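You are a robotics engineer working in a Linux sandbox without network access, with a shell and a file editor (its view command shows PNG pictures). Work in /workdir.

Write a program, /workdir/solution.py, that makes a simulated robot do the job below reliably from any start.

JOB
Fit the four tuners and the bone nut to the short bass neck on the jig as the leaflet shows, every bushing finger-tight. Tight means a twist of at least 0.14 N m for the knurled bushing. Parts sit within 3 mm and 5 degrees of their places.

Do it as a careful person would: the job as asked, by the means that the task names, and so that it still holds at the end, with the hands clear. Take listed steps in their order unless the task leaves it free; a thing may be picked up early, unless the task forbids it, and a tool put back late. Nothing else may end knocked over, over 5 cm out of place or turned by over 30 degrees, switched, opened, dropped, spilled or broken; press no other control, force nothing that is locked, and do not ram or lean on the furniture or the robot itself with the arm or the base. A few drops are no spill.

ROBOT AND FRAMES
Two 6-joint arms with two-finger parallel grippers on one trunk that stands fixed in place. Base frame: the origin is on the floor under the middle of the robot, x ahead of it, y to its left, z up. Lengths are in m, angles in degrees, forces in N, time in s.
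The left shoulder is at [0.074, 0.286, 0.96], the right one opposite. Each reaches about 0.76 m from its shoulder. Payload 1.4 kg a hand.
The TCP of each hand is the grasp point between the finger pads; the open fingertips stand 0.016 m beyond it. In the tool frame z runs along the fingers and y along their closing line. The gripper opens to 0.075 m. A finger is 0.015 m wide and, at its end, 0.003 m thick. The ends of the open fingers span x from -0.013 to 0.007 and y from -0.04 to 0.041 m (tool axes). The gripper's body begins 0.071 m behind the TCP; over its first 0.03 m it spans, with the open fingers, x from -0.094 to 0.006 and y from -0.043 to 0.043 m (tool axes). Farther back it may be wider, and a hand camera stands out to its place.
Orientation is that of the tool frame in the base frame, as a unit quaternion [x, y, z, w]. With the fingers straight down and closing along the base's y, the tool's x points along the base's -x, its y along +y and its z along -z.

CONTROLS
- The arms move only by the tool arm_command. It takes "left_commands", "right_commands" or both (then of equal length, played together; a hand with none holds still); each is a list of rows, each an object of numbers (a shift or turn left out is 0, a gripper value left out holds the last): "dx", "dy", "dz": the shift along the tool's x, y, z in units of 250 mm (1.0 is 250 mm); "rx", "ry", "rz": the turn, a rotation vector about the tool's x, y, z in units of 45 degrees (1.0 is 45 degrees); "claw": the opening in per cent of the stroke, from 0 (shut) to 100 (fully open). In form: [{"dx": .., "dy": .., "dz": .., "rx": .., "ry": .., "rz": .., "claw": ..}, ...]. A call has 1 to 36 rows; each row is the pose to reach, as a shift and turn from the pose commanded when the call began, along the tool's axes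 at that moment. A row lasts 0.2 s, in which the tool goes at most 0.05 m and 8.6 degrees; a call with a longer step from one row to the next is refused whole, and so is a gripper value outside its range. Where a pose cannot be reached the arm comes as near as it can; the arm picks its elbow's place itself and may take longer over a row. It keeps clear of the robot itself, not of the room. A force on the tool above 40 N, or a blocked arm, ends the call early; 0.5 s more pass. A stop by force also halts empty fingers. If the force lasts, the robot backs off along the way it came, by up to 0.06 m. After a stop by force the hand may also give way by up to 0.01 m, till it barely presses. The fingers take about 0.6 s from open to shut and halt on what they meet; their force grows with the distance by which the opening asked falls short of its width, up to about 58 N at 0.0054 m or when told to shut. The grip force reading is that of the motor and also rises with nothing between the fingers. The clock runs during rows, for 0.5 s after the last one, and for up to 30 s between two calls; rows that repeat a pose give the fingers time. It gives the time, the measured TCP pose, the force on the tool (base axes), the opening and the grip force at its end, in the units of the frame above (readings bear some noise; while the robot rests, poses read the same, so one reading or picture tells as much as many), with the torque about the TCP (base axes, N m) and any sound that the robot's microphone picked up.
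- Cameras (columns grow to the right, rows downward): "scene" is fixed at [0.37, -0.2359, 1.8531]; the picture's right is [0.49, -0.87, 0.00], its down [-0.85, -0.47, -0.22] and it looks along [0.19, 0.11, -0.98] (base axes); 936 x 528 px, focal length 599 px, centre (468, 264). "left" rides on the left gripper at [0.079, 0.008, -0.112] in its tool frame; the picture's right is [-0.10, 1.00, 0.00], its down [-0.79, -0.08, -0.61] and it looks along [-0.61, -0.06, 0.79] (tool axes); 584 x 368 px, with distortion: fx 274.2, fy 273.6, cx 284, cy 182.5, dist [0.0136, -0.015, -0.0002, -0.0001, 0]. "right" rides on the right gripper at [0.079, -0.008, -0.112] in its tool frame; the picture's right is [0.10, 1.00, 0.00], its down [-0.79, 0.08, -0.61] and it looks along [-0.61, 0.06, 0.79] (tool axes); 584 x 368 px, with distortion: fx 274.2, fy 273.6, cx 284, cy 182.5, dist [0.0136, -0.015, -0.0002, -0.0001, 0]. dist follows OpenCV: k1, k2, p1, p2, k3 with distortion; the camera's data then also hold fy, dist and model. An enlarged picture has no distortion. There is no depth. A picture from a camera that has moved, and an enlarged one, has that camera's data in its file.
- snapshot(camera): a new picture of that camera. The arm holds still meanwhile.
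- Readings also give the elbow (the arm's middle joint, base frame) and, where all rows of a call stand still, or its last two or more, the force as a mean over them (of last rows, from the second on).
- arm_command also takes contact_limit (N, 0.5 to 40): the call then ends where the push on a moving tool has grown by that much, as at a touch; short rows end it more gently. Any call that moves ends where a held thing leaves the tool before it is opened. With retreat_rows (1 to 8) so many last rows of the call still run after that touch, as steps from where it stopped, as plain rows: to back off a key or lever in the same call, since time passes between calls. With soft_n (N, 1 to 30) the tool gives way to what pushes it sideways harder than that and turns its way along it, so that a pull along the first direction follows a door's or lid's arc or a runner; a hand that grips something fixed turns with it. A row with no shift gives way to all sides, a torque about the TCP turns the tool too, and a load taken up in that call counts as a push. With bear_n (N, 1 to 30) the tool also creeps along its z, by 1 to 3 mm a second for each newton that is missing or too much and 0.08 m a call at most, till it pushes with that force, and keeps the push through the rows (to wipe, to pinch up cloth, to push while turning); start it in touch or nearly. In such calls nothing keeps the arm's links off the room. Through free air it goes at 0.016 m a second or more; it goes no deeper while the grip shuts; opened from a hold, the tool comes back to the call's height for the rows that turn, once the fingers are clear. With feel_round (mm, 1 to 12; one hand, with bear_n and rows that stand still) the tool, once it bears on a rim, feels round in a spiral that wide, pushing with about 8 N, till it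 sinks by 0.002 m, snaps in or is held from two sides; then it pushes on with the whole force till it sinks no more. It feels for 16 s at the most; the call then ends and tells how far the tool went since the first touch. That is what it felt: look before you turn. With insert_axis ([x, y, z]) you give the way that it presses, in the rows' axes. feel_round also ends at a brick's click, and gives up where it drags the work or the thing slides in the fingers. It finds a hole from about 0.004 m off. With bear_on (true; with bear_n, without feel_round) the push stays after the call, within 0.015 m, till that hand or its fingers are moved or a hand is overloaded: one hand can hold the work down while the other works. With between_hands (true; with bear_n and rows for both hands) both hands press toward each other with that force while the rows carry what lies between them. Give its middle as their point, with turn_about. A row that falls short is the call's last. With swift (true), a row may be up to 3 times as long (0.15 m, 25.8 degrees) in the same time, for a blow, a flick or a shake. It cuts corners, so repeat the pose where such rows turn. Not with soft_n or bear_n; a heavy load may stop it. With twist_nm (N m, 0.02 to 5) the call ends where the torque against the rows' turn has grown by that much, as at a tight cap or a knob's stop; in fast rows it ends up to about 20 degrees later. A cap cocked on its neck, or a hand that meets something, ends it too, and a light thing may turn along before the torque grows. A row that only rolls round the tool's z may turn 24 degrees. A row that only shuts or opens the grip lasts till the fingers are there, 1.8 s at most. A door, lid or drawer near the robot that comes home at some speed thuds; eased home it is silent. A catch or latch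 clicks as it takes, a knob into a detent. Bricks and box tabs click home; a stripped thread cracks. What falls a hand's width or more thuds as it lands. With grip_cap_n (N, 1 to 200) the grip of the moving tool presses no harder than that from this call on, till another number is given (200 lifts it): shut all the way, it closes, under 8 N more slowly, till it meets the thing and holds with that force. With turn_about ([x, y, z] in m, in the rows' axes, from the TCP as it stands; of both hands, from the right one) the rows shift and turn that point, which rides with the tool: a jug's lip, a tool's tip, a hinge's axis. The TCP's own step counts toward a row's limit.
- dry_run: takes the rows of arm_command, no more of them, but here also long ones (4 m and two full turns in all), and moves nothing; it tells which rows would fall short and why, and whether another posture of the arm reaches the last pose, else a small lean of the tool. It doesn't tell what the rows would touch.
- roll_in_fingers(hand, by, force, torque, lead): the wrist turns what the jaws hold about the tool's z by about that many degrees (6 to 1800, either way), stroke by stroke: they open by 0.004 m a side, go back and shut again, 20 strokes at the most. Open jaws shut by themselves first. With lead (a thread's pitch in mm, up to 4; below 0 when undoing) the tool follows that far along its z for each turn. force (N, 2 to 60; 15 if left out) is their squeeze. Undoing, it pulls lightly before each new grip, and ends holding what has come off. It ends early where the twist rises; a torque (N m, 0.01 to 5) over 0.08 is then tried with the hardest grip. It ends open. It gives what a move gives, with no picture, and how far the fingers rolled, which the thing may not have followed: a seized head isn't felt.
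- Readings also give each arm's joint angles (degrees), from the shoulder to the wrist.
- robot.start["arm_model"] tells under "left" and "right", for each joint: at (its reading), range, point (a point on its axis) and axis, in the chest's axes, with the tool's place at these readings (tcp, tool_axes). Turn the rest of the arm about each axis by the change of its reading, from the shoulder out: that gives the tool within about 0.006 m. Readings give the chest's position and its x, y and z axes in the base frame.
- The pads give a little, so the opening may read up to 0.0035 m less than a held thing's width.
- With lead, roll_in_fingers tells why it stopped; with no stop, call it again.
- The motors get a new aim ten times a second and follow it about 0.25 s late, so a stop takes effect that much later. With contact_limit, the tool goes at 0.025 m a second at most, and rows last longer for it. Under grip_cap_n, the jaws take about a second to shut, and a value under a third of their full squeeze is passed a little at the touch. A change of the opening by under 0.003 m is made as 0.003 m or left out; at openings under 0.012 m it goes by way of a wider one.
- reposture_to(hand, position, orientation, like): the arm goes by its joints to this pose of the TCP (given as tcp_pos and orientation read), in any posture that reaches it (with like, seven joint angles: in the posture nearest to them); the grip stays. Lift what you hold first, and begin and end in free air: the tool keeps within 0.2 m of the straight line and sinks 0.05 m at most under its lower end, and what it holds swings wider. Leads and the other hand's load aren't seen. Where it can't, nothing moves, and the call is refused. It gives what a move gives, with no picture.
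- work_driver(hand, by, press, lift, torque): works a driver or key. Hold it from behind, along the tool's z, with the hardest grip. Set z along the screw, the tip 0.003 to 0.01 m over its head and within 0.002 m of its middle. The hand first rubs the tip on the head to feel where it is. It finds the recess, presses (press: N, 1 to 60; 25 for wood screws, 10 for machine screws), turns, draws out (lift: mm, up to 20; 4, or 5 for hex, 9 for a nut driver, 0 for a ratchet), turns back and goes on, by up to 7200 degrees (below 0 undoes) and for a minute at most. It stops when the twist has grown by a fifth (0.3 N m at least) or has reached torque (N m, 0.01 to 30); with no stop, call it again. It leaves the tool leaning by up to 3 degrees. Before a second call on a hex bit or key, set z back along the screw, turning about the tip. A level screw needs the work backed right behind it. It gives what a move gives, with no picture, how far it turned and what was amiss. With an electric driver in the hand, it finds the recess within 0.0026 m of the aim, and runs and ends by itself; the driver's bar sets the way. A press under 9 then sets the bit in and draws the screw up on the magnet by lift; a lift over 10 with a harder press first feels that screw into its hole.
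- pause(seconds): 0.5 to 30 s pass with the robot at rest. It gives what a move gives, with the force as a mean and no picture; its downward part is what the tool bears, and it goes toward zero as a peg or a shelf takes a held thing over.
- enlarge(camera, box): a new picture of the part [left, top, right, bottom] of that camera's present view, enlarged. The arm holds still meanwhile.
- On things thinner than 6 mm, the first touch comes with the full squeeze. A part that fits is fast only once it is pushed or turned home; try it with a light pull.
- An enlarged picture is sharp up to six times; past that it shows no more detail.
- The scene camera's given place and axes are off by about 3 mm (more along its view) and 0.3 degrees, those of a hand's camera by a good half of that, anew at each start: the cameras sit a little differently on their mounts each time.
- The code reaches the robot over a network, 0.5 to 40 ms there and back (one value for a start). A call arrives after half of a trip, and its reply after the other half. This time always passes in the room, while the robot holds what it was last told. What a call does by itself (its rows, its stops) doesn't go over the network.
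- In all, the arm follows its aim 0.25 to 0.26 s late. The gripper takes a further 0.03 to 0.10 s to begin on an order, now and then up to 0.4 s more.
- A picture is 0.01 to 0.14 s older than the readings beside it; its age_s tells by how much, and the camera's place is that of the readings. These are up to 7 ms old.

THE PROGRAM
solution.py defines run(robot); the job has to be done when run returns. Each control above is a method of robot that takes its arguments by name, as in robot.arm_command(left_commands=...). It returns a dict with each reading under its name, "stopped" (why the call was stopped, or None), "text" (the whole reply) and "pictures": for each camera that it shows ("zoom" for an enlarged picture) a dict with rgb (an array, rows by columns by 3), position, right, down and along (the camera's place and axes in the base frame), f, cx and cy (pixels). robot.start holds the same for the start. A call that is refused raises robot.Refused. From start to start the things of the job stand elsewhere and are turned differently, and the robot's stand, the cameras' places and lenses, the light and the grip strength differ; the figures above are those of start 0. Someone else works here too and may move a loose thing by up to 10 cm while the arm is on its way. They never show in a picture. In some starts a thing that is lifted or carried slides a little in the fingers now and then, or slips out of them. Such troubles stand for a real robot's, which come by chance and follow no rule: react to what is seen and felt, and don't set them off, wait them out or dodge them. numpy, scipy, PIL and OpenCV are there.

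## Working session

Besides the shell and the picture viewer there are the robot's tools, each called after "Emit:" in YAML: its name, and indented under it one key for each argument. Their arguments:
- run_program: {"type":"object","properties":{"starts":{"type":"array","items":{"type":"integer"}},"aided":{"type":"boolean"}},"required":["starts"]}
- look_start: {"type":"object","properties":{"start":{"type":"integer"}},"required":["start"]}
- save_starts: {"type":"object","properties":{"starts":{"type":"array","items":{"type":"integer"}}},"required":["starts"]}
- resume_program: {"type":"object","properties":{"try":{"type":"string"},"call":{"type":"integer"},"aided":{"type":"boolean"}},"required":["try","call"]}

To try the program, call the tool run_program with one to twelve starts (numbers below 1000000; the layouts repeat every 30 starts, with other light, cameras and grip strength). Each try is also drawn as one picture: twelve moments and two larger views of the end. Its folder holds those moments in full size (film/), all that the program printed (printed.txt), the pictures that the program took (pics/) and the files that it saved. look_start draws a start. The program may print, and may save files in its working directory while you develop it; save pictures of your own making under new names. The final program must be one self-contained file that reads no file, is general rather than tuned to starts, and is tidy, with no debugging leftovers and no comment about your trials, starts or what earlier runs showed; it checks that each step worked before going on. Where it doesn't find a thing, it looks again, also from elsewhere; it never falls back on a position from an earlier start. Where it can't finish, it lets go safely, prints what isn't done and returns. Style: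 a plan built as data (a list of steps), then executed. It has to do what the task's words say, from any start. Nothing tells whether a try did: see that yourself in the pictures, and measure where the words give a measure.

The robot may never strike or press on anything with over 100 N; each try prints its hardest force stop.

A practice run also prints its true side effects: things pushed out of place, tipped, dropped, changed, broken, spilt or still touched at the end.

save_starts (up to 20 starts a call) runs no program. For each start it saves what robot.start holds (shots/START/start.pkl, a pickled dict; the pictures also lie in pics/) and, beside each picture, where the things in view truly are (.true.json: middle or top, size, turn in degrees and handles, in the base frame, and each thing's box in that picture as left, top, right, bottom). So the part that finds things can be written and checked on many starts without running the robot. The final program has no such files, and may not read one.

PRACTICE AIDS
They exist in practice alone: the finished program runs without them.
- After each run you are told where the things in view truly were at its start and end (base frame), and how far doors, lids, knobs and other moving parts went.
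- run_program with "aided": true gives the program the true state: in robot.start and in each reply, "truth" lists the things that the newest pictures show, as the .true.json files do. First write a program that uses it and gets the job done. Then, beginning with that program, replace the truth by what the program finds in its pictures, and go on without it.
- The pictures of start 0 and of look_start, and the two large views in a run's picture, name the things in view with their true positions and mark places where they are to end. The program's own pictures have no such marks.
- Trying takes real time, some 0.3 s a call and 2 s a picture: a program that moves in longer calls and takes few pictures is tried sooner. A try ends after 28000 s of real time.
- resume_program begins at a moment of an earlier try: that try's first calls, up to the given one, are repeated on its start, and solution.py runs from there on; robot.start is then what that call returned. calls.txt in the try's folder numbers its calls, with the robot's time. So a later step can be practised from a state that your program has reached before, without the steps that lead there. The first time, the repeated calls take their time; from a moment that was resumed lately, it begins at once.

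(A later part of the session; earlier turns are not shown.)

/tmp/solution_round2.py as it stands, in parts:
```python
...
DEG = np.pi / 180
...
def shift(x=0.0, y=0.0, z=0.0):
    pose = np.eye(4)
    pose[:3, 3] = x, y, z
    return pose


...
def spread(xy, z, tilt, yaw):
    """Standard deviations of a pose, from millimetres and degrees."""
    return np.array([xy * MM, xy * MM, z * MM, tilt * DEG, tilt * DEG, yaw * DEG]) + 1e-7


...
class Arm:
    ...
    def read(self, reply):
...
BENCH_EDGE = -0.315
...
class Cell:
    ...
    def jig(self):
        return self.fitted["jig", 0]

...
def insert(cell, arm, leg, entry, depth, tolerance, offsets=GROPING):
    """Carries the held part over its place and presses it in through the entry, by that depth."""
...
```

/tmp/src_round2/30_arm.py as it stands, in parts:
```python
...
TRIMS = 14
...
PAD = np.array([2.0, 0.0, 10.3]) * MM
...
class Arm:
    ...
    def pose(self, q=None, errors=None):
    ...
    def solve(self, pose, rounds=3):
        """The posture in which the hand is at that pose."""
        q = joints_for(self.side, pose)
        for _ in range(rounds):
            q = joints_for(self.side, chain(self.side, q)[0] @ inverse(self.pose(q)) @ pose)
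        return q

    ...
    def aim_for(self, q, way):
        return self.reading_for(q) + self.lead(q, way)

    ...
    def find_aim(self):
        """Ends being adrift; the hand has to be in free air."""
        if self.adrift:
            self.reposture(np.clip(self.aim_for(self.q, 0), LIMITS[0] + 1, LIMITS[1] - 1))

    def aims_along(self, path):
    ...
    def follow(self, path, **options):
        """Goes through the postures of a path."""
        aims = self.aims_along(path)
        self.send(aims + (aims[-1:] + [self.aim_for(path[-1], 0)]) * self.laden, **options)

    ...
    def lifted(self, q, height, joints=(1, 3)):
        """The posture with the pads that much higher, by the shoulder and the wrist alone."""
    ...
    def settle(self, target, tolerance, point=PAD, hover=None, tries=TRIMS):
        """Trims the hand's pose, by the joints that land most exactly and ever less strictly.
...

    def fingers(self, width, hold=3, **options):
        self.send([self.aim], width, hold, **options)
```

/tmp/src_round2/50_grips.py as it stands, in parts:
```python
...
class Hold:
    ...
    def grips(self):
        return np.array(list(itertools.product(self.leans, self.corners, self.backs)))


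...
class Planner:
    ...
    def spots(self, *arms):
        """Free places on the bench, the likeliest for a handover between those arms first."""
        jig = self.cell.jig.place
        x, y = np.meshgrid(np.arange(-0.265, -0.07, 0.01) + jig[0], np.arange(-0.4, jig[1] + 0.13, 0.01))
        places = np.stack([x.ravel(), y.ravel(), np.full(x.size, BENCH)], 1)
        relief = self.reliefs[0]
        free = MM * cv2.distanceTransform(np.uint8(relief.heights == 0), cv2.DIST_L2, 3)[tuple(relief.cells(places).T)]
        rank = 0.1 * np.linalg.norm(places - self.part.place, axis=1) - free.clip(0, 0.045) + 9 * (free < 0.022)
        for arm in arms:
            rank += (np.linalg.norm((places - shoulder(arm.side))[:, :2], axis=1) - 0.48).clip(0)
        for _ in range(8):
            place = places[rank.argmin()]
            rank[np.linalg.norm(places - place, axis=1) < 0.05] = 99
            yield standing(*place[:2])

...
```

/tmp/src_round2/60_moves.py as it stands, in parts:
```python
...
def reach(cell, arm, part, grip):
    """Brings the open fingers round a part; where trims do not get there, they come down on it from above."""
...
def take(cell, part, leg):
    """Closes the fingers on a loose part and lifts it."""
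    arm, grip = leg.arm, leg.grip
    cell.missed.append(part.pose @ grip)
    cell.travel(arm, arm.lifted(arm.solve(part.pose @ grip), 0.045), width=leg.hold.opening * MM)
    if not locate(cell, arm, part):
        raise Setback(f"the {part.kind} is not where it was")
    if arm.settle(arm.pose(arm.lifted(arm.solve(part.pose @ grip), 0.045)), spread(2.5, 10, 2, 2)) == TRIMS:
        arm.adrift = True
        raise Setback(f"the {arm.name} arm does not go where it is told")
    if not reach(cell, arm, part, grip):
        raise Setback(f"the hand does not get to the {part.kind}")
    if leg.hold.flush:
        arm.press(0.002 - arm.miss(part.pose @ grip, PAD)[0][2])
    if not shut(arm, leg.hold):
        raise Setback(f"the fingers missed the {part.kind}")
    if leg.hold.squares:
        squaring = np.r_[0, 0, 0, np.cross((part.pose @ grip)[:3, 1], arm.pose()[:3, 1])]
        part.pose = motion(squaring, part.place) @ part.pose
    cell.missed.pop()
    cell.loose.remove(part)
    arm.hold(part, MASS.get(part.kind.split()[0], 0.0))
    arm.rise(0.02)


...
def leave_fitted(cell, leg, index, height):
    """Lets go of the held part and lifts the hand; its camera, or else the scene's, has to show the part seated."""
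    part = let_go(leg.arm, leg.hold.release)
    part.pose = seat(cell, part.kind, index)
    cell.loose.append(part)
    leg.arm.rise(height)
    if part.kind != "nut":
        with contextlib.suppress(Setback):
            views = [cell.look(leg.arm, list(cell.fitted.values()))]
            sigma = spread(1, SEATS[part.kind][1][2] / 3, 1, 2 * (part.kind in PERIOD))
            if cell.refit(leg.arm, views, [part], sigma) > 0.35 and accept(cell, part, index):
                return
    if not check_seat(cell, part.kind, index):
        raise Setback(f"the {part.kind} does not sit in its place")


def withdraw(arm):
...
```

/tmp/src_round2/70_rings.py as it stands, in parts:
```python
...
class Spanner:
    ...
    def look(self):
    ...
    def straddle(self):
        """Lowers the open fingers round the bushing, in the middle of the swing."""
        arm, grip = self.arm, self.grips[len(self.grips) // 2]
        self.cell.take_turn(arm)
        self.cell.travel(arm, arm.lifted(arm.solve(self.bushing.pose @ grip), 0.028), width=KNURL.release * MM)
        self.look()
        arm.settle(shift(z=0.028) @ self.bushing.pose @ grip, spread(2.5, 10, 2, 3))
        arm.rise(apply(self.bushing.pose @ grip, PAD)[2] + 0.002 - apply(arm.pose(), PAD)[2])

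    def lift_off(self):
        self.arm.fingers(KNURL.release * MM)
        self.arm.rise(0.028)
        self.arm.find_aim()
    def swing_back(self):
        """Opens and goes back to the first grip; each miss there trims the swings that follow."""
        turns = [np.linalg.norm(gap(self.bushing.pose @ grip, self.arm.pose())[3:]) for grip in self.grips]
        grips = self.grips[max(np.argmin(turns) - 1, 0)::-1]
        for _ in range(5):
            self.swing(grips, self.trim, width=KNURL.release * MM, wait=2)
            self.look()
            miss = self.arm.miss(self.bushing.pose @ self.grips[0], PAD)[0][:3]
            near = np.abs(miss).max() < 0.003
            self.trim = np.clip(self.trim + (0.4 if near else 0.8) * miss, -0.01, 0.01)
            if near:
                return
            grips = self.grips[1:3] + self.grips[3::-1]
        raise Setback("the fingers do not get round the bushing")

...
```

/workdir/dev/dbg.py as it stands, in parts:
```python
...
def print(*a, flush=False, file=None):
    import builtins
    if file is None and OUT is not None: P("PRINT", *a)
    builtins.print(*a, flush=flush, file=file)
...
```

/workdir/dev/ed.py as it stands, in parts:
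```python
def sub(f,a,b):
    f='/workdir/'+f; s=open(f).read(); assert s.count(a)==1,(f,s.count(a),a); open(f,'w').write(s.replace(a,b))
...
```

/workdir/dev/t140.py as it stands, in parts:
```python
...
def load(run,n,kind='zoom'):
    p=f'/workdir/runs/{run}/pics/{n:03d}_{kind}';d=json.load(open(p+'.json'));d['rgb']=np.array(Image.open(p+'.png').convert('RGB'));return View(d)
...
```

View /tmp/b303.png

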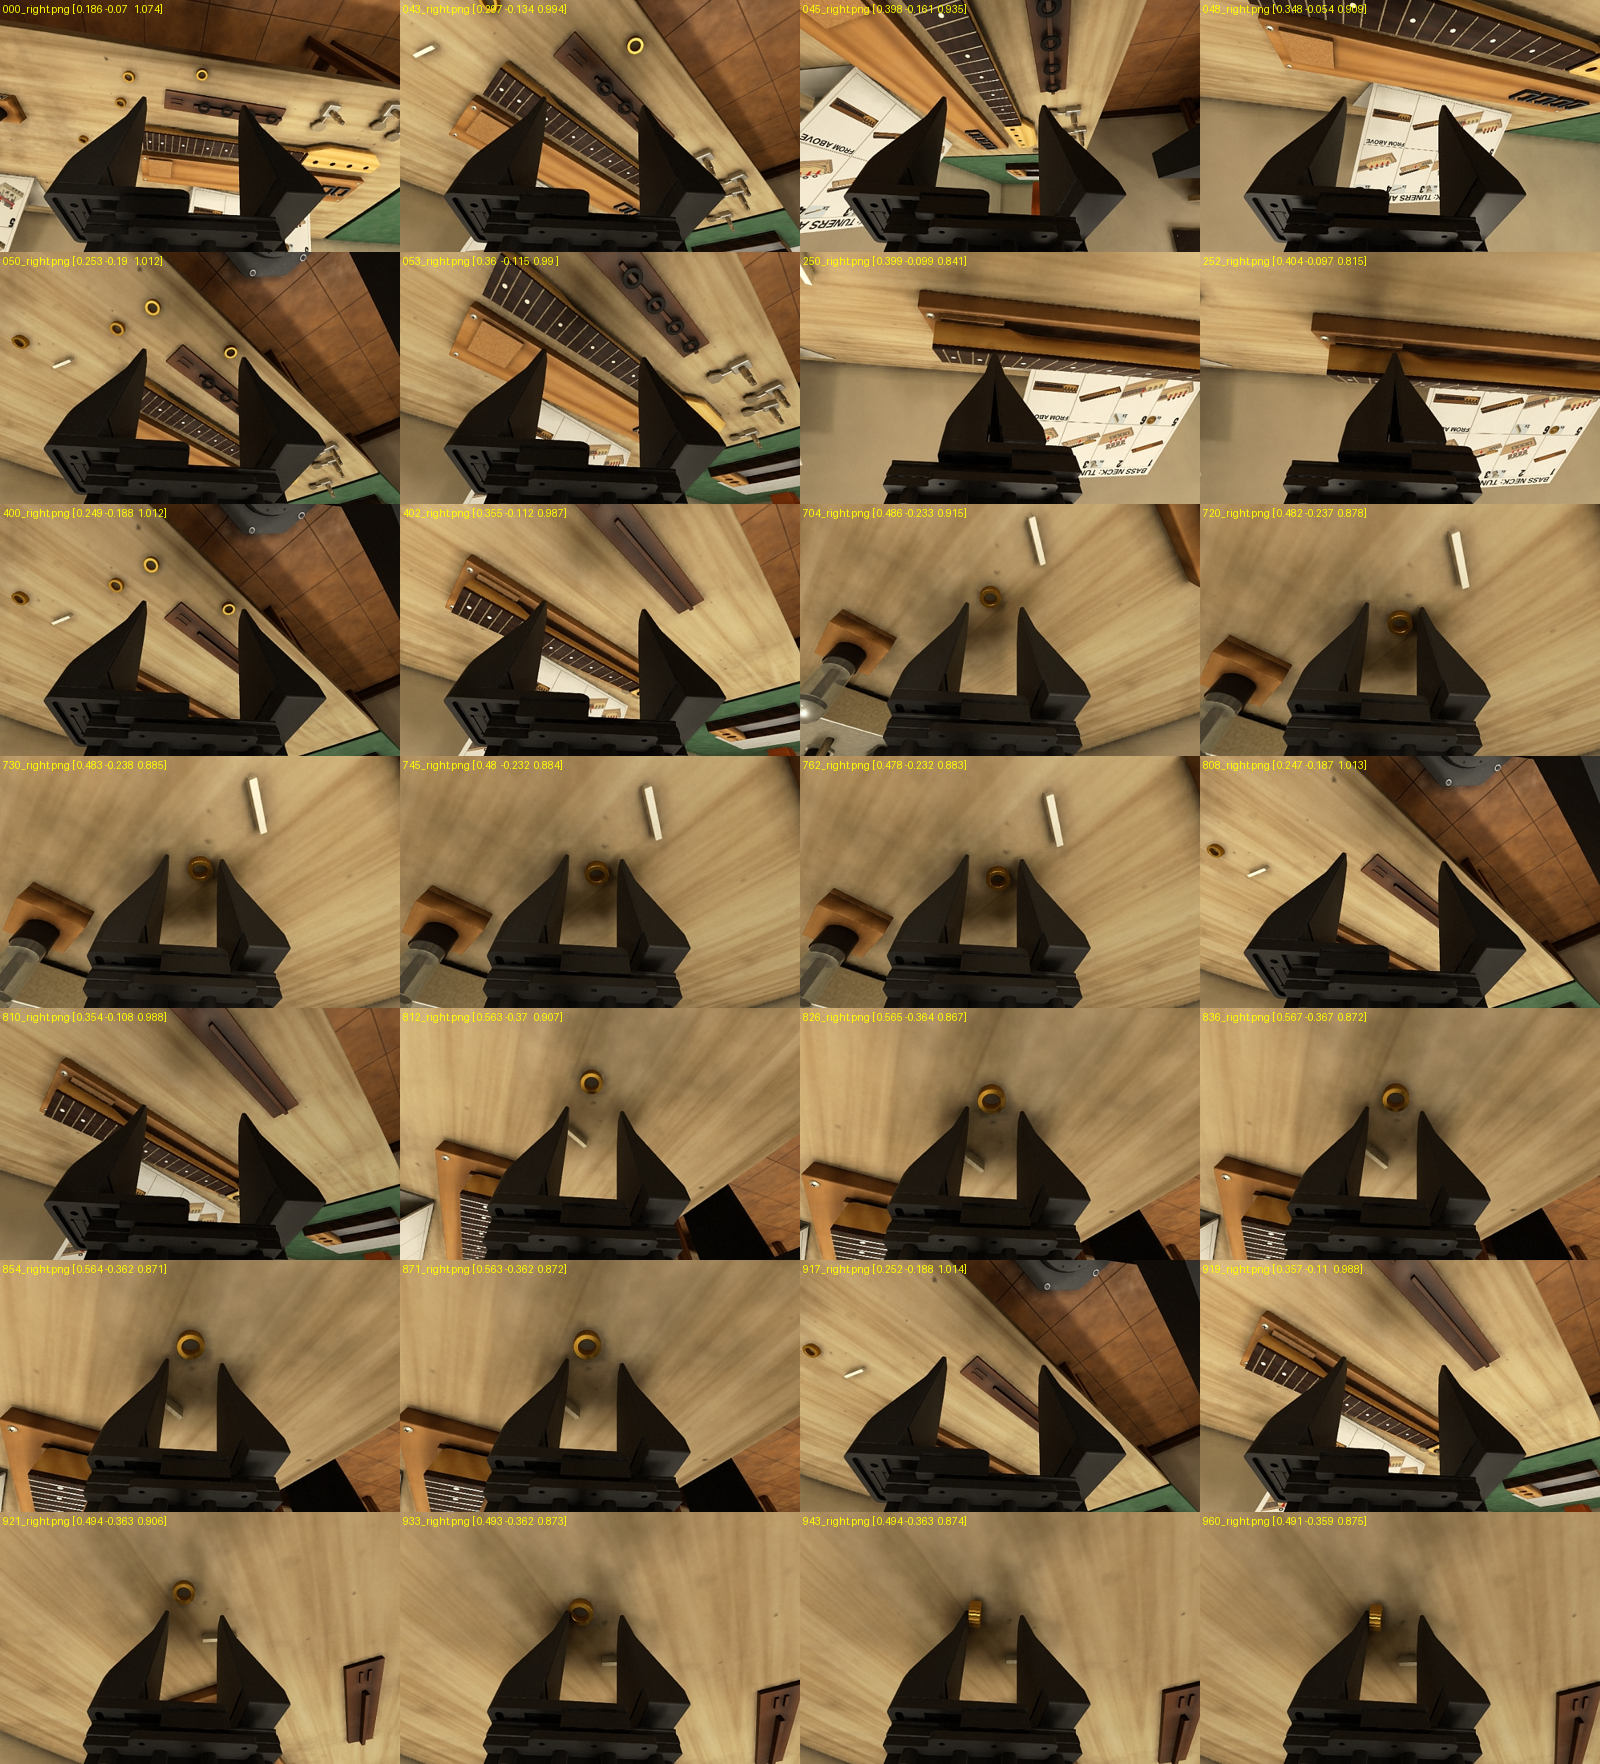

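View /tmp/b300.png

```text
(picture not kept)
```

View /workdir/runs/053_start312/film/11_1070s.png

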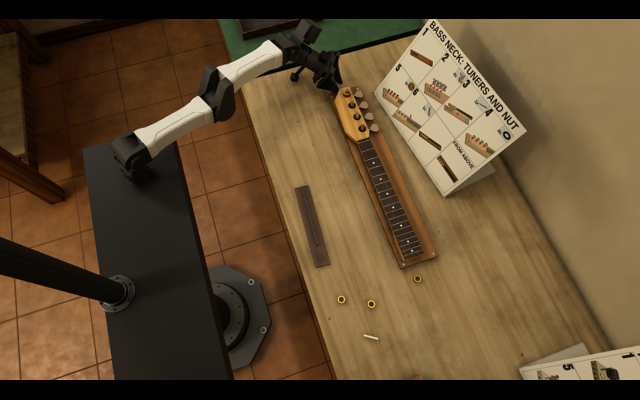

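```bash
cd /workdir; cat runs/050_start20/printed.txt | cut -c1-200; python - <<'E'
import glob,os,json,numpy as np
for run in sorted(glob.glob('runs/05[03]_start*')):
    L=[l.split() for l in open(run+'/calls.txt') if l[0].isdigit()]
    t=[float(l[1]) for l in L]; n=[l[3] for l in L]
    hits=[L[i][0] for i in range(3,len(L)-1) if n[i]=='arm_command' and n[i+1]=='snapshot' and n[i-1]=='arm_command' and t[i]-t[i-1]<1.45 and 2.2<t[i-1]-t[i-2]<3]
    longs=[L[i][0] for i in range(3,len(L)-1) if n[i]=='arm_command' and n[i-1]=='arm_command' and n[i-2]=='arm_command' and 7.6<t[i]-t[i-1]<7.9 and t[i-1]-t[i-2]>7.6]
    print(run,hits,longs,'repost',[L[i][0] for i in range(len(L)) if n[i]=='reposture_to'])
E
head -n 5 runs/053_start303/calls.txt; sed -n 640,735p runs/053_start303/calls.txt | awk '{printf "%s %s %s | ", $1,$2,substr($4,1,4)}'; cat dev/dbg.py | head -n 60; ls -d runs/04* | tr '\n' ' '
```

```text
bushing 3 tight: the left camera does not show what it should
bushing 4 on its post: the left arm was stopped: stopped in row 3 (left hand): the force on the tool passed its limit at 40 N (the readings are from after the stop); the commanded pose is now the meas
the nut in its slot: the nut does not sit in its place
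The job is done.
runs/050_start20 [] [] repost ['1', '3', '941']
runs/050_start21 [] [] repost ['1', '3']
runs/050_start22 [] [] repost ['1', '3']
runs/050_start23 [] ['453', '570'] repost ['1', '3']
runs/050_start24 [] [] repost ['1', '3']
runs/050_start25 [] [] repost ['1', '3']
runs/050_start26 [] [] repost ['1', '3', '693']
runs/050_start27 [] [] repost ['1', '3']
runs/050_start28 [] [] repost ['1', '3']
runs/050_start29 [] [] repost ['1', '3']
runs/053_start292 [] [] repost ['1', '3', '430']
runs/053_start294 [] [] repost ['1', '3']
runs/053_start300 [] [] repost ['1', '3', '129']
runs/053_start303 ['685', '809', '897'] [] repost ['1', '3', '134', '164', '449']
runs/053_start306 [] [] repost ['1', '3', '775', '802', '819', '910']
runs/053_start309 ['173'] ['826'] repost ['1', '3']
runs/053_start312 ['503', '549'] ['510', '556'] repost ['1', '3', '491', '515', '534']
runs/053_start315 [] [] repost ['1', '3', '404']
runs/053_start316 [] [] repost ['1', '3', '234']
runs/053_start318 [] [] repost ['1', '3']
1 1.6 s reposture_to
2 4.8 s arm_command
3 6.5 s reposture_to
4 9.8 s arm_command
5 9.8 s snapshot
640 1565.9 arm_ | 641 1567.5 arm_ | 642 1569.0 arm_ | 643 1569.0 snap | 644 1578.3 arm_ | 645 1584.1 arm_ | 646 1584.1 snap | 647 1585.4 arm_ | 648 1586.6 arm_ | 649 1587.7 arm_ | 650 1588.8 arm_ | 651 1590.0 arm_ | 652 1591.1 arm_ | 653 1592.2 arm_ | 654 1593.3 arm_ | 655 1594.5 arm_ | 656 1595.6 arm_ | 657 1596.8 arm_ | 658 1597.9 arm_ | 659 1599.0 arm_ | 660 1600.8 arm_ | 661 1600.8 snap | 662 1602.0 arm_ | 663 1603.1 arm_ | 664 1604.3 arm_ | 665 1605.4 arm_ | 666 1606.5 arm_ | 667 1607.7 arm_ | 668 1608.8 arm_ | 669 1609.9 arm_ | 670 1611.0 arm_ | 671 1611.1 snap | 672 1612.4 arm_ | 673 1613.5 arm_ | 674 1614.6 arm_ | 675 1615.8 arm_ | 676 1616.9 arm_ | 677 1618.0 arm_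 | 678 1619.2 arm_ | 679 1620.3 arm_ | 680 1621.4 arm_ | 681 1622.5 arm_ | 682 1623.7 arm_ | 683 1624.8 arm_ | 684 1627.0 arm_ | 685 1628.1 arm_ | 686 1628.1 snap | 687 1629.4 arm_ | 688 1630.5 arm_ | 689 1631.6 arm_ | 690 1632.8 arm_ | 691 1633.9 arm_ | 692 1635.0 arm_ | 693 1636.2 arm_ | 694 1637.3 arm_ | 695 1638.4 arm_ | 696 1639.6 arm_ | 697 1640.7 arm_ | 698 1641.8 arm_ | 699 1643.0 arm_ | 700 1644.1 arm_ | 701 1646.2 arm_ | 702 1647.4 arm_ | 703 1647.4 snap | 704 1648.6 arm_ | 705 1649.7 arm_ | 706 1650.9 arm_ | 707 1652.0 arm_ | 708 1653.1 arm_ | 709 1654.2 arm_ | 710 1655.4 arm_ | 711 1656.5 arm_ | 712 1657.7 arm_ | 713 1658.8 arm_ | 714 1659.9 arm_ | 715 1661.0 arm_ | 716 1662.2 arm_ | 717 1663.3 arm_ | 718 1665.4 arm_ | 719 1666.4 arm_ | 720 1667.9 arm_ | 721 1669.6 arm_ | 722 1671.2 arm_ | 723 1676.8 arm_ | 724 1676.8 enla | 725 1677.0 enla | 726 1677.0 enla | 727 1677.0 enla | 728 1677.1 enla | 729 1677.1 enla | 730 1677.1 enla | 731 1677.2 enla | 732 1677.2 enla | 733 1677.2 enla | 734 1686.0 arm_ | 735 1686.0 snap | import pickle, time, copy, os, traceback
np.set_printoptions(linewidth=200, suppress=True, precision=1)
LOG = []
class Spy:
    def __init__(s, robot):
        s.r, s.n, s.t, s.truth, s.start, s.Refused, s.last = robot, 0, 0.0, None, robot.start, robot.Refused, robot.start
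    def __getattr__(s, name):
        def call(**k):
            s.n += 1
            r = getattr(s.r, name)(**k)
            if "time_s" in r: s.t = r["time_s"]; s.last = r
            if r.get("truth"): s.truth = r["truth"]
            t = r.get("text", "")
            if r.get("stopped") or "sound" in t.lower() or "heard" in t.lower():
                P("  !", r.get("stopped"), [l for l in t.split("\n") if "sound" in l.lower() or "heard" in l.lower()])
            return r
        return call
SPY = None
def P(*a):
    print("[%d %.0fs]" % (SPY.n, SPY.t), *a, flush=True, file=OUT)
OUT = None
def six(g): return np.r_[g[:3] / MM, g[3:] / DEG]
def pack(view):
    return dict(jpg=cv2.imencode(".jpg", view.rgb, [1, 95])[1], pose=view.pose.copy(), focal=view.focal, centre=view.centre, bend=view.bend)
def state(cell):
    ids = {id(t): k for k, t in cell.fitted.items()}
    return dict(scene_error=cell.scene_error.copy(), loose=[(t.kind, t.pose.copy()) for t in cell.loose], fitted={k: t.pose.copy() for k, t in cell.fitted.items()},
        arms=[dict({k: copy.deepcopy(v) for k, v in a.__dict__.items() if k not in ("robot", "held")}, held=a.held and a.held.kind) for a in cell.arms])
def restore(cell, st):
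    cell.loose = [Thing(*t) for t in st["loose"]]; cell.scene_error = st.get("scene_error", np.eye(4))
    cell.fitted = {k: Thing(k[0], p) for k, p in st["fitted"].items()}
    for a, d in zip(cell.arms, st["arms"]):
        a.__dict__.update(copy.deepcopy(d)); a.adrift = d.get("adrift", False)
        if a.held: a.held = Thing(a.held, a.pose() @ a.grip)
def note(cell, tag, arm=None, view=None, **k):
    LOG.append(dict(tag=tag, n=SPY.n, t=SPY.t, arm=arm and arm.name, view=view and pack(view), state=state(cell), truth=SPY.truth, **k))
SENDS = []
def dump(): pickle.dump(LOG, open("log.pkl", "wb")); pickle.dump(SENDS, open("sends.pkl", "wb"))
_send = Arm.send
def send(self, aims, width=None, hold=2, pace=1.0, **k):
    import sys
    d = dict(n=SPY.n + 1, side=self.side, q0=self.q.copy(), r0=self.reading.copy(), aim0=self.aim.copy(), aims=np.array(aims), load=self.load, held=self.held and self.held.kind, by=[sys._getframe(i).f_code.co_name for i in (1, 2, 3)], bias=self.bias.copy(), pace=pace, hold=hold)
    try: _send(self, aims, width, hold, pace, **k)
    except Halt:
        P("  HALT", SPY.last["text"].replace("\n", " | ")[:int(os.environ.get("HL", 260))]); raise
    SENDS.append(dict(d, q1=self.q.copy(), r1=self.reading.copy(), t=SPY.t, width=self.width, force=SPY.last[self.name + "_ft_force"], moment=SPY.last[self.name + "_moment"]))
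Arm.send = send
def resume(robot, table):
    """table: [(run, call)]; picks the entry whose joint readings match the start."""
    cell = begin(robot)
    if os.getcwd().startswith("/tmp/mock"): return None
    import glob
    best = None
    for run, n in table:
        L = pickle.load(open(glob.glob("/workdir/runs/%s*/log.pkl" % run)[0], "rb")); e = [e for e in L if e["n"] == n][-1]
        d = max(np.abs(d["reading"] - a.reading).max() for d, a in zip(e["state"]["arms"], cell.arms)) + abs(e["t"] - robot.start["time_s"])
        if best is None or d < best[0]: best = d, run, n, e
    d, run, n, e = best
    restore(cell, e.get("after", e["state"])); SPY.n = n
    for a in cell.arms: a.read(robot.start)
runs/041_start135 runs/041_start32 runs/041_start44 runs/041_start46 runs/041_start74 runs/041_start75 runs/041_start76 runs/041_start97 runs/042_start135 runs/042_start17 runs/042_start18 runs/042_start19 runs/042_start32 runs/042_start44 runs/042_start46 runs/042_start75 runs/042_start76 runs/042_start97 runs/043_start17 runs/044_start150 runs/044_start151 runs/044_start152 runs/044_start154 runs/044_start156 runs/044_start158 runs/044_start160 runs/044_start161 runs/044_start163 runs/044_start165 runs/044_start17 runs/044_start44 runs/045_start151 runs/045_start153 runs/045_start155 runs/045_start157 runs/045_start158 runs/045_start159 runs/045_start162 runs/045_start164 runs/045_start166 runs/045_start167 runs/045_start168 runs/045_start169 runs/046_start180 runs/046_start181 runs/046_start182 runs/046_start183 runs/046_start184 runs/046_start185 runs/046_start186 runs/046_start187 runs/046_start188 runs/046_start189 runs/047_start157 runs/047_start162 runs/047_start168 runs/047_start190 runs/047_start191 runs/047_start193 runs/047_start194 runs/047_start195 runs/047_start196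 runs/047_start197 runs/047_start198 runs/047_start199 runs/048_start210 runs/048_start211 runs/048_start212 runs/048_start213 runs/048_start216 runs/048_start218 runs/048_start219 runs/048_start222 runs/048_start223 runs/048_start224 runs/048_start226 runs/048_start228 runs/049_start240 runs/049_start241 runs/049_start242 runs/049_start243 runs/049_start246 runs/049_start248 runs/049_start249 runs/049_start252 runs/049_start253 runs/049_start258 
```

```bash
cd /workdir; python - <<'E'
import glob,pickle,re,numpy as np
np.set_printoptions(precision=2,suppress=True,linewidth=200)
hov=[]
for run in sorted(glob.glob('runs/04[4-9]_*')+glob.glob('runs/052_*')):
    try: S=pickle.load(open(run+'/sends.pkl','rb')); T=open(run+'/log.txt').read()
    except Exception: continue
    H=[(int(m[1]),m[2]) for m in re.finditer(r'\[(\d+) \d+s\]\s+! stopped in row \d+ \((\w+) hand',T)]
    n=0
    for s in S:
        if s['by']==['step','settle','take']: n+=1
        elif n: hov.append(n); n=0
    for h,side in H[:1]:
        other=1 if side=='left' else -1
        def res(sel):
            r=[s['aims'][-1]-s['r1'] for s in S if s['side']==other and sel(s['n']) and len(s['aims']) and s['load'][0]<0.2 and s['by'][0]=='step']
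            return len(r), (np.mean(r,0) if r else None)
        print(run,h,side,'before',*res(lambda n:n<h),'after',*res(lambda n:n>h))
print(np.bincount(hov))
E
grep -n -E "take_turn|travel|find_aim|adrift" src/65_neck.py; sed -n '/^def align_neck/,$p' src/65_neck.py; sed -n 120,130p runs/053_start300/calls.txt | awk '{printf "%s %s %s | ", $1,$2,substr($4,1,4)}'
```

```text
runs/044_start151 463 left before 3 [-0.08  0.68 -0.04  0.17  0.4   0.21] after 0 None
runs/044_start152 385 left before 3 [-0.    0.6   0.29 -1.01 -0.11  0.04] after 43 [-0.16  1.54 -0.57 -0.92 -0.73  0.09]
runs/044_start154 513 left before 13 [ 0.03  0.5   0.1  -0.38 -0.25  0.14] after 0 None
runs/044_start158 163 left before 0 None after 6 [-0.33  0.69 -0.33 -0.01  0.11 -0.37]
runs/045_start151 434 left before 3 [-0.01  1.44 -0.1  -0.59  0.28 -0.2 ] after 0 None
runs/045_start153 295 left before 0 None after 20 [ 0.19 -0.04 -0.47 -0.18  0.1   0.26]
runs/045_start157 376 left before 0 None after 9 [ 0.02 -0.69  0.5  -0.34  0.11 -0.1 ]
runs/045_start158 427 left before 8 [-0.11  0.22 -0.01 -0.52  0.07 -0.06] after 8 [-0.12 -1.31 -0.54  0.19 -0.31  0.51]
runs/045_start162 555 left before 10 [ 0.03  0.64  0.29 -0.8   0.3   0.05] after 0 None
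runs/045_start164 82 left before 0 None after 0 None
runs/045_start166 457 left before 0 None after 0 None
runs/045_start168 534 left before 0 None after 20 [-0.27 -0.11  0.36 -0.15 -0.12 -0.38]
runs/046_start184 394 left before 0 None after 0 None
runs/046_start187 116 left before 0 None after 0 None
runs/047_start157 378 left before 0 None after 0 None
runs/047_start162 460 left before 0 None after 0 None
runs/047_start190 150 left before 0 None after 0 None
runs/047_start191 471 left before 12 [ 0.03  0.31  0.61 -1.45 -0.06 -0.18] after 0 None
runs/047_start193 265 left before 0 None after 0 None
runs/047_start194 297 left before 0 None after 0 None
runs/047_start195 335 left before 0 None after 0 None
runs/047_start196 288 left before 0 None after 0 None
runs/047_start197 365 left before 0 None after 0 None
runs/047_start198 368 left before 0 None after 0 None
runs/047_start199 394 left before 0 None after 0 None
runs/048_start212 216 left before 0 None after 0 None
runs/048_start216 213 left before 0 None after 0 None
runs/048_start228 120 left before 0 None after 0 None
runs/049_start249 90 left before 0 None after 0 None
runs/052_start112 150 left before 0 None after 8 [-0.47  0.22 -0.15 -0.23  0.4  -0.09]
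[]
79:    cell.travel(arm, arm.solve(short_of_grip(0.05)), width=leg.hold.opening * MM)
105:    if not cell.take_turn(leg.arm):
107:        cell.take_turn(leg.arm)
211:    cell.take_turn(arm)
212:    cell.travel(arm, arm.lifted(arm.solve(hand), 0.03), width=0)
def align_neck(cell, index, limit=MOST_LAG):
    """The posts leave the heel some play: it is pushed forward, or brought back by a push on the head."""
    neck, goal = cell.fitted["neck", index], seat(cell, "neck", index)
    lag = heel_lag(cell, neck, goal)
    if lag > limit:
        push_neck(cell, cell.arms[1], goal, HEEL_SIDE, -0.0035)
    elif lag < -MOST_LAG:
        push_neck(cell, cell.arms[0], goal, HEAD_SIDE, 0.014)
    if not -MOST_LAG <= lag <= limit and abs(heel_lag(cell, neck, goal)) > MOST_LAG:
        raise Setback("the neck stays askew on the jig")
    neck.pose = goal
120 221.8 arm_ | 121 223.0 arm_ | 122 225.7 arm_ | 123 227.1 arm_ | 124 229.4 arm_ | 125 230.3 arm_ | 126 231.9 arm_ | 127 233.4 arm_ | 128 235.0 arm_ | 129 235.7 repo | 130 242.2 arm_ | 
```

```bash
cd /workdir; python - <<'E'
import glob,pickle,re,numpy as np,collections
np.set_printoptions(precision=2,suppress=True,linewidth=200)
hov=[];names=collections.Counter()
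for run in sorted(glob.glob('runs/04[4-9]_*')+glob.glob('runs/052_*')):
    try: S=pickle.load(open(run+'/sends.pkl','rb')); T=open(run+'/log.txt').read()
    except Exception: continue
    H=[int(m[1]) for m in re.finditer(r'\[(\d+) \d+s\]\s+! stopped in row \d+ \(left hand',T)]
    for i,s in enumerate(S):
        names[tuple(s['by'])]+=1
        if s['by'][:2]==['follow','rise'] and s['by'][2]=='reach' and i>1:
            k=0
            while S[i-1-k]['by'][0]=='step': k+=1
            if S[i-1-k]['by'][1]=='travel': hov.append(k)
    P=[(s['n'],s['aims'][-1]-s['r1']) for s in S if s['side']==1 and len(s['aims']) and s['aims'][-1][0]<-115]
    if H and P[-1][0]>H[0]: print(run,H,[(n,r.round(1).tolist()) for n,r in (P[0],P[-1])])
print(np.bincount(hov))
E
python - <<'E'
import sys
sys.path.insert(0,'/workdir/dev')
from ed import sub
import os; os.chdir('/workdir')
print(open('dev/ed.py').read())
E
sed -n 72,110p src/65_neck.py; sed -n 203,228p src/65_neck.py
```

```text
runs/044_start151 [463] [(4, [0.3, -1.8, 2.0, -0.5, -0.3, 0.1]), (733, [0.6, -0.3, 0.0, 0.2, -0.4, -0.3])]
runs/044_start152 [385] [(4, [-0.0, 0.6, -0.5, -0.2, 0.1, 0.1]), (554, [0.3, 0.5, -0.8, 0.6, -0.2, 0.4])]
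runs/044_start158 [163] [(4, [0.2, 0.8, -1.7, 0.4, -0.2, 0.1]), (587, [0.4, 0.3, -0.2, 0.5, -0.2, 0.5])]
runs/045_start153 [295] [(4, [0.0, 0.8, -0.5, -0.2, -0.2, -0.3]), (448, [-0.1, 0.4, -0.8, 0.8, -0.4, -0.3])]
runs/045_start157 [376] [(4, [-0.2, 0.9, -1.1, -0.1, -0.2, 0.1]), (444, [0.0, -0.6, -0.5, 0.1, -0.1, 0.2])]
runs/045_start158 [427] [(4, [0.2, 0.8, -1.7, 0.4, -0.2, 0.1]), (554, [0.1, 0.7, -0.2, 0.3, -0.7, 0.6])]
runs/045_start164 [82] [(4, [0.5, 0.5, -0.5, 0.1, -0.1, 0.4]), (130, [0.5, -0.1, -0.6, 0.4, -0.5, 0.1])]
runs/045_start168 [534, 546] [(4, [0.4, 1.6, -2.0, 0.2, -0.4, -0.3]), (713, [0.2, 1.5, -1.7, 0.4, -0.3, -0.4])]
runs/048_start212 [216] [(4, [-0.3, 0.1, -0.3, 0.0, 0.0, 0.1]), (319, [-0.3, 0.5, -1.0, 0.6, -0.3, -0.5])]
runs/048_start228 [120] [(4, [0.2, 0.6, -0.4, -0.1, -0.4, -0.5]), (237, [0.4, 1.0, 0.1, -0.4, -0.4, 0.3])]
runs/049_start249 [90, 727] [(4, [0.3, 0.8, -0.9, -0.1, -0.1, -0.3]), (819, [0.3, -0.3, 0.9, -0.3, -0.3, -0.0])]
runs/052_start112 [150] [(4, [-0.1, 0.3, 0.7, -0.4, -0.2, 0.4]), (264, [-0.0, 0.7, 0.7, -0.2, -0.4, 0.2])]
[234 375  65  11   0   1]
def sub(f,a,b):
    f='/workdir/'+f; s=open(f).read(); assert s.count(a)==1,(f,s.count(a),a); open(f,'w').write(s.replace(a,b))
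def between(f,a,b,new):
    f='/workdir/'+f; s=open(f).read(); i=s.index(a); j=s.index(b,i) if b else len(s); open(f,'w').write(s[:i]+new+s[j:])


def take_neck(cell, neck, leg):
    arm, inward = leg.arm, leg.grip[:3, 2] * [1, 0, 1]

    def short_of_grip(distance):
        return neck.pose @ shift(*(-distance * inward / np.linalg.norm(inward))) @ leg.grip

    cell.travel(arm, arm.solve(short_of_grip(0.05)), width=leg.hold.opening * MM)
    if cell.refit(arm, [cell.look(arm)], [neck], spread(1, 0, 0, 0.2)) < 0.3:
        raise Setback("the neck is not where it was")
    arm.line(short_of_grip(0.025))
    arm.settle(short_of_grip(0.025), spread(2, 3, 2, 2))
    arm.line(short_of_grip(0.003))
    cell.look(arm)
    arm.settle(short_of_grip(0), spread(1.5, 1, 1.5, 1.2))
    arm.fingers(0, 6, grip_cap_n=200)
    if abs(arm.width / MM - leg.hold.width + 1) > 4:
        raise Setback("the fingers missed the neck")
    cell.loose.remove(neck)
    arm.hold(neck, MASS["neck"], NECK_MIDDLE)


def inspect_neck(cell, arm, sigma=spread(1, 1.5, 1, 0.4)):
    """Looks how the neck lies in the fingers, and tells how high its head is over its seat."""
    views = [cell.look(arm, list(cell.fitted.values())), cell.close_up(apply(arm.held.pose, HEAD_MIDDLE))]
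    if cell.refit(arm, views, [arm.held], sigma) < 0.3:
        raise Setback("the neck is not seen in the fingers")
    return apply(arm.held.pose, HEAD_MIDDLE)[2] - BENCH - (CORK_TOP + HEAD_BACK) * MM


def lift_neck(cell, neck, landings):
    """Has an arm lift the neck higher than the posts, in a grip that suits one of the landings."""
    leg = neck_leg(cell, neck, landings)
    if not cell.take_turn(leg.arm):
        leg = neck_leg(cell, neck, landings)
        cell.take_turn(leg.arm)
    arm, lying = leg.arm, neck.pose
    take_neck(cell, neck, leg)
    for height in (0.025, CORK_TOP * MM + OVER_TIPS + 0.02):

    def cost(hand):
        blocked = relief.headroom(apply(hand, hand_skin(0))) < 0.005
        return np.inf if blocked else strain(arm, shift(*0.03 * forward) @ hand)

    hand = min((target @ pinch(yaw, lean, 8, 28) for lean in LEANS[11:] for yaw in (0, 12, -12, 24, -24)), key=cost)
    if cost(hand) == np.inf:
        raise Setback("the hand does not get to the neck's side")
    cell.take_turn(arm)
    cell.travel(arm, arm.lifted(arm.solve(hand), 0.03), width=0)
    cell.look(arm)
    arm.line(hand)
    cell.look(arm)
    for push in np.arange(0.008, 0.036, 0.002):
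        arm.follow([arm.solve(shift(*push * forward) @ hand)], pace=0.2)
        if apply(inverse(target) @ arm.pose(), FINGERTIP)[0] > beyond:
            break
    withdraw(arm)


def align_neck(cell, index, limit=MOST_LAG):
    """The posts leave the heel some play: it is pushed forward, or brought back by a push on the head."""
    neck, goal = cell.fitted["neck", index], seat(cell, "neck", index)
    lag = heel_lag(cell, neck, goal)
    if lag > limit:
        push_neck(cell, cell.arms[1], goal, HEEL_SIDE, -0.0035)
```

```bash
cd /workdir; python - <<'E'
import sys
sys.path.insert(0,'/workdir/dev')
from ed import sub
sub('src/30_arm.py','''    def fingers(self, width, hold=3, **options):''','''    def poise(self, target, tolerance):
        """Settles in free air and tells whether it got there; if that takes long, the aim has strayed."""
        if self.settle(target, tolerance, tries=5) < 5:
            return True
        self.adrift = True
        self.find_aim()
        return self.settle(target, tolerance) < TRIMS

    def fingers(self, width, hold=3, **options):''')
sub('src/30_arm.py','''        aims = self.aims_along(path)
''','''        aims = self.aims_along(path) or [self.aim_for(path[-1], 0)]
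''')
sub('src/60_moves.py','''    if arm.settle(arm.pose(arm.lifted(arm.solve(part.pose @ grip), 0.045)), spread(2.5, 10, 2, 2)) == TRIMS:
        arm.adrift = True
''','''    if not arm.poise(arm.pose(arm.lifted(arm.solve(part.pose @ grip), 0.045)), spread(2.5, 10, 2, 2)):
''')
sub('src/60_moves.py','''    if not reach(cell, arm, part, grip):
''','''    if not reach(cell, arm, part, grip):
        arm.adrift = True
''')
sub('src/70_rings.py','''        arm.settle(shift(z=0.028) @ self.bushing.pose @ grip, spread(2.5, 10, 2, 3))''','''        arm.poise(shift(z=0.028) @ self.bushing.pose @ grip, spread(2.5, 10, 2, 3))''')
sub('src/70_rings.py','''        """Opens and goes back to the first grip; each miss there trims the swings that follow."""
''','''        """Opens and goes back to the first grip; each miss there trims the swings that follow.

        The camera sees the head edge on from there, so a picture that matches poorly is passed over.
        """
''')
sub('src/70_rings.py','''            self.look()
            miss = self.arm.miss(self.bushing.pose @ self.grips[0], PAD)[0][:3]
            near = np.abs(miss).max() < 0.003
            self.trim = np.clip(self.trim + (0.4 if near else 0.8) * miss, -0.01, 0.01)
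            if near:
                return
''','''            with contextlib.suppress(Setback):
                self.look()
            miss, askew = self.arm.miss(self.bushing.pose @ self.grips[0], PAD)[0].reshape(2, 3)
            if np.linalg.norm(askew) < 12 * DEG:
                near = np.abs(miss).max() < 0.003
                self.trim = np.clip(self.trim + (0.4 if near else 0.8) * miss, -0.01, 0.01)
                if near:
                    return
''')
sub('src/50_grips.py','''        """Free places on the bench, the likeliest for a handover between those arms first."""''','''        """Free places on the bench, the likeliest for a handover between those arms, and away from the edge, first."""''')
sub('src/50_grips.py','''        for arm in arms:
            rank +=''','''        rank += 0.3 * (jig[0] + BENCH_EDGE + 0.1 - places[:, 0]).clip(0)
        for arm in arms:
            rank +=''')
E
python - <<'E'
import glob,pickle,numpy as np
hov=[]
for run in sorted(glob.glob('/workdir/runs/04[4-9]_*')):
    try: S=pickle.load(open(run+'/sends.pkl','rb'))
    except Exception: continue
    for i,s in enumerate(S):
        if s['by']==['follow','rise','straddle']:
            k=0
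            while S[i-1-k]['by'][0]=='step': k+=1
            hov.append(k)
print('straddle steps',np.bincount(hov))
E
python dev/build.py dev/dbg.py; (timeout 100 python dev/mock.py 12 > /tmp/m12.txt 2>&1 &) ; timeout 100 python dev/mock.py 0 > /tmp/m0.txt 2>&1; tail -n 4 /tmp/m0.txt /tmp/m12.txt | cut -c1-250; ls -td /tmp/mock* | head -n 3; for d in $(ls -td /tmp/mock*/ | head -n 2); do tail -n 3 $d/log.txt | cut -c1-200; done
```

```text
straddle steps [27 58 12]
built 2390 lines
==> /tmp/m0.txt <==
[571 1635s] STEP the neck still in line
[573 1637s]  fingers 30.0 -> 30.0  0 N
[576 1647s] LEFT []
mock 0 sim 1647 s, cpu 71 s

==> /tmp/m12.txt <==
[494 1395s] STEP the neck still in line
[496 1397s]  fingers 30.0 -> 30.0  0 N
[499 1406s] LEFT []
mock 12 sim 1406 s, cpu 46 s
/tmp/mock
tail: cannot open '/tmp/mock//log.txt' for reading: No such file or directory
```

```bash
cd /workdir; python - <<'E'
import sys
sys.path.insert(0,'/workdir/dev')
from ed import sub
sub('src/50_grips.py','''"""Free places on the bench, the likeliest for a handover between those arms, and away from the edge, first."""''','''"""Free places on the bench, first those that suit a handover between those arms and keep off its edge."""''')
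E
python dev/build.py && python dev/unused.py; cp solution.py /tmp/solution_round3.py; rm -rf /tmp/src_round3; cp -r src /tmp/src_round3; grep -c -E "Spy|pickle" solution.py
```

```text
built 2212 lines
once: []
attr never read set()
long []
0
```

Emit:
run_program:
  starts: [330,333,342,350]

```text
start 330: the program ran to its end; ended at 2694 s after 1185 calls; force stops 0; side effects: none; picture: runs/054_start330/film.png
truly, at the start (base frame, m): short bass neck middle [0.579, -0.139, 0.755], turned -90.0 degrees; bone nut middle [0.526, -0.572, 0.745], turned -102.0 degrees; bass tuner middle [0.454, 0.005, 0.766], turned 114.0 degrees; washer middle [0.49, -0.126, 0.756], turned -88.0 degrees; bass tuner middle [0.495, 0.109, 0.766], turned -177.0 degrees; washer middle [0.492, -0.174, 0.756], turned -88.0 degrees; bass tuner middle [0.509, 0.226, 0.766], turned 55.0 degrees; washer middle [0.494, -0.222, 0.756], turned -88.0 degrees; bass tuner middle [0.422, -0.12, 0.766], turned 171.0 degrees; washer middle [0.496, -0.27, 0.756], turned -88.0 degrees; knurled bushing middle [0.61, -0.56, 0.744], turned -7.0 degrees; knurled bushing middle [0.426, -0.438, 0.744], turned -102.0 degrees; knurled bushing middle [0.515, -0.404, 0.744], turned 174.0 degrees; knurled bushing middle [0.585, -0.491, 0.744], turned -39.0 degrees; washer rest middle [0.494, -0.226, 0.747], turned -88.0 degrees; valve middle [0.568, -0.695, 0.793], turned -90.0 degrees
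truly, at the end (base frame, m): short bass neck middle [0.693, -0.099, 0.779], turned -90.0 degrees; bone nut middle [0.697, -0.015, 0.793], turned -90.0 degrees; bass tuner middle [0.73, 0.074, 0.784], turned -92.0 degrees; bass tuner middle [0.73, 0.12, 0.784], turned -91.0 degrees; washer middle [0.71, 0.12, 0.787], turned 81.0 degrees; bass tuner middle [0.73, 0.164, 0.784], turned -91.0 degrees; washer middle [0.71, 0.075, 0.787], turned 112.0 degrees; bass tuner middle [0.73, 0.03, 0.784], turned -91.0 degrees; washer middle [0.71, 0.03, 0.787], turned -158.0 degrees; knurled bushing middle [0.71, 0.03, 0.792], turned -38.0 degrees; knurled bushing middle [0.71, 0.075, 0.792], turned -103.0 degrees; knurled bushing middle [0.71, 0.165, 0.792], turned 129.0 degrees; knurled bushing middle [0.71, 0.12, 0.792], turned -59.0 degrees
the nut in its slot: the nut does not go into its place
The job is done.

start 333: the program ran to its end; ended at 2146 s after 905 calls; force stops 0; side effects: none; picture: runs/054_start333/film.png
truly, at the start (base frame, m): short bass neck middle [0.486, 0.145, 0.755], turned -89.0 degrees; bone nut middle [0.534, -0.233, 0.745], turned -115.0 degrees; bass tuner middle [0.45, 0.533, 0.766], turned -88.0 degrees; washer middle [0.396, 0.119, 0.756], turned -91.0 degrees; bass tuner middle [0.379, 0.414, 0.766], turned -98.0 degrees; washer middle [0.395, 0.071, 0.756], turned -91.0 degrees; bass tuner middle [0.357, 0.351, 0.766], turned -81.0 degrees; washer middle [0.395, 0.023, 0.756], turned -91.0 degrees; bass tuner middle [0.38, 0.229, 0.766], turned -90.0 degrees; washer middle [0.394, -0.025, 0.756], turned -91.0 degrees; knurled bushing middle [0.327, -0.041, 0.744], turned 102.0 degrees; knurled bushing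 middle [0.354, -0.174, 0.744], turned -150.0 degrees; knurled bushing middle [0.416, -0.195, 0.744], turned -103.0 degrees; knurled bushing middle [0.541, -0.297, 0.744], turned -40.0 degrees; washer rest middle [0.395, 0.019, 0.747], turned -91.0 degrees; valve middle [0.468, -0.445, 0.793], turned -90.0 degrees
truly, at the end (base frame, m): short bass neck middle [0.591, 0.152, 0.779], turned -90.0 degrees; bone nut middle [0.596, 0.235, 0.793], turned -90.0 degrees; bass tuner middle [0.63, 0.414, 0.784], turned -92.0 degrees; washer middle [0.61, 0.415, 0.787], turned 83.0 degrees; bass tuner middle [0.63, 0.369, 0.784], turned -92.0 degrees; washer middle [0.61, 0.369, 0.787], turned 25.0 degrees; bass tuner middle [0.63, 0.279, 0.784], turned -92.0 degrees; washer middle [0.61, 0.325, 0.787], turned -27.0 degrees; bass tuner middle [0.63, 0.324, 0.784], turned -92.0 degrees; washer middle [0.61, 0.28, 0.787], turned 40.0 degrees; knurled bushing middle [0.61, 0.415, 0.792], turned 81.0 degrees; knurled bushing middle [0.61, 0.325, 0.792], turned -164.0 degrees; knurled bushing middle [0.61, 0.37, 0.792], turned -119.0 degrees; knurled bushing middle [0.61, 0.28, 0.792], turned -48.0 degrees
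tuner 1 in its pocket: the left arm was stopped: stopped in row 29 (left hand): the held thing left the tool; the commanded pose is now the measured one
bushing 4 on its post: the hand does not get to the bushing
The job is done.

start 342: the program ran to its end; ended at 2208 s after 967 calls; force stops 0; side effects: none; picture: runs/054_start342/film.png
truly, at the start (base frame, m): short bass neck middle [0.589, 0.145, 0.755], turned -88.0 degrees; bone nut middle [0.514, -0.293, 0.745], turned -123.0 degrees; bass tuner middle [0.549, 0.526, 0.766], turned -157.0 degrees; washer middle [0.474, 0.149, 0.756], turned -94.0 degrees; bass tuner middle [0.428, 0.339, 0.766], turned -168.0 degrees; washer middle [0.471, 0.101, 0.756], turned -94.0 degrees; bass tuner middle [0.495, 0.392, 0.766], turned -7.0 degrees; washer middle [0.467, 0.053, 0.756], turned -94.0 degrees; bass tuner middle [0.493, 0.231, 0.766], turned 171.0 degrees; washer middle [0.464, 0.005, 0.756], turned -94.0 degrees; knurled bushing middle [0.546, -0.216, 0.744], turned 134.0 degrees; knurled bushing middle [0.475, -0.178, 0.744], turned 27.0 degrees; knurled bushing middle [0.494, -0.118, 0.744], turned 111.0 degrees; knurled bushing middle [0.691, -0.194, 0.744], turned -137.0 degrees; valve middle [0.568, -0.445, 0.793], turned -90.0 degrees; valve holder middle [0.568, -0.445, 0.751], turned -90.0 degrees
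truly, at the end (base frame, m): short bass neck middle [0.692, 0.151, 0.779], turned -90.0 degrees; bone nut middle [0.698, 0.235, 0.793], turned -90.0 degrees; bass tuner middle [0.73, 0.414, 0.784], turned -91.0 degrees; washer middle [0.71, 0.415, 0.787], turned -45.0 degrees; bass tuner middle [0.73, 0.279, 0.784], turned -92.0 degrees; washer middle [0.71, 0.37, 0.787], turned -37.0 degrees; bass tuner middle [0.73, 0.37, 0.784], turned -91.0 degrees; washer middle [0.71, 0.325, 0.787], turned -22.0 degrees; bass tuner middle [0.73, 0.324, 0.784], turned -92.0 degrees; washer middle [0.71, 0.28, 0.787], turned -180.0 degrees; knurled bushing middle [0.71, 0.28, 0.792], turned 86.0 degrees; knurled bushing middle [0.71, 0.325, 0.792], turned 19.0 degrees; knurled bushing middle [0.71, 0.415, 0.792], turned 90.0 degrees; knurled bushing middle [0.71, 0.37, 0.792], turned -157.0 degrees
bushing 4 on its post: the bushing is not where it was
the nut in its slot: the nut does not sit in its place
The job is done.

start 350: the program ran to its end; ended at 2191 s after 923 calls; force stops 0; side effects: none; picture: runs/054_start350/film.png
truly, at the start (base frame, m): short bass neck middle [0.6, 0.044, 0.755], turned -89.0 degrees; bone nut middle [0.532, -0.386, 0.745], turned -22.0 degrees; bass tuner middle [0.501, 0.336, 0.766], turned -41.0 degrees; washer middle [0.506, -0.025, 0.756], turned -91.0 degrees; bass tuner middle [0.491, 0.443, 0.766], turned 37.0 degrees; washer middle [0.505, -0.073, 0.756], turned -91.0 degrees; bass tuner middle [0.464, 0.232, 0.766], turned -127.0 degrees; washer middle [0.505, -0.121, 0.756], turned -91.0 degrees; bass tuner middle [0.464, 0.128, 0.766], turned -166.0 degrees; washer middle [0.504, -0.169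, 0.756], turned -91.0 degrees; knurled bushing middle [0.507, -0.309, 0.744], turned -45.0 degrees; knurled bushing middle [0.472, -0.395, 0.744], turned -159.0 degrees; knurled bushing middle [0.566, -0.323, 0.744], turned -99.0 degrees; knurled bushing middle [0.449, -0.124, 0.744], turned -2.0 degrees; washer rest middle [0.505, -0.125, 0.747], turned -91.0 degrees
truly, at the end (base frame, m): short bass neck middle [0.692, 0.051, 0.779], turned -90.0 degrees; bone nut middle [0.698, 0.135, 0.793], turned 89.0 degrees; bass tuner middle [0.73, 0.314, 0.784], turned -91.0 degrees; bass tuner middle [0.73, 0.27, 0.784], turned -91.0 degrees; washer middle [0.71, 0.27, 0.787], turned 93.0 degrees; bass tuner middle [0.73, 0.179, 0.784], turned -92.0 degrees; washer middle [0.71, 0.225, 0.787], turned -72.0 degrees; bass tuner middle [0.73, 0.224, 0.784], turned -92.0 degrees; washer middle [0.71, 0.18, 0.787], turned -6.0 degrees; knurled bushing middle [0.71, 0.225, 0.792], turned -86.0 degrees; knurled bushing middle [0.71, 0.18, 0.792], turned -179.0 degrees; knurled bushing middle [0.71, 0.27, 0.792], turned -134.0 degrees; knurled bushing middle [0.71, 0.315, 0.792], turned -29.0 degrees
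The job is done.
```

```bash
cd /workdir; cmp solution.py /tmp/solution_round3.py && cmp solution.py runs/054_start330/solution.py && echo same
```

```text
same
```

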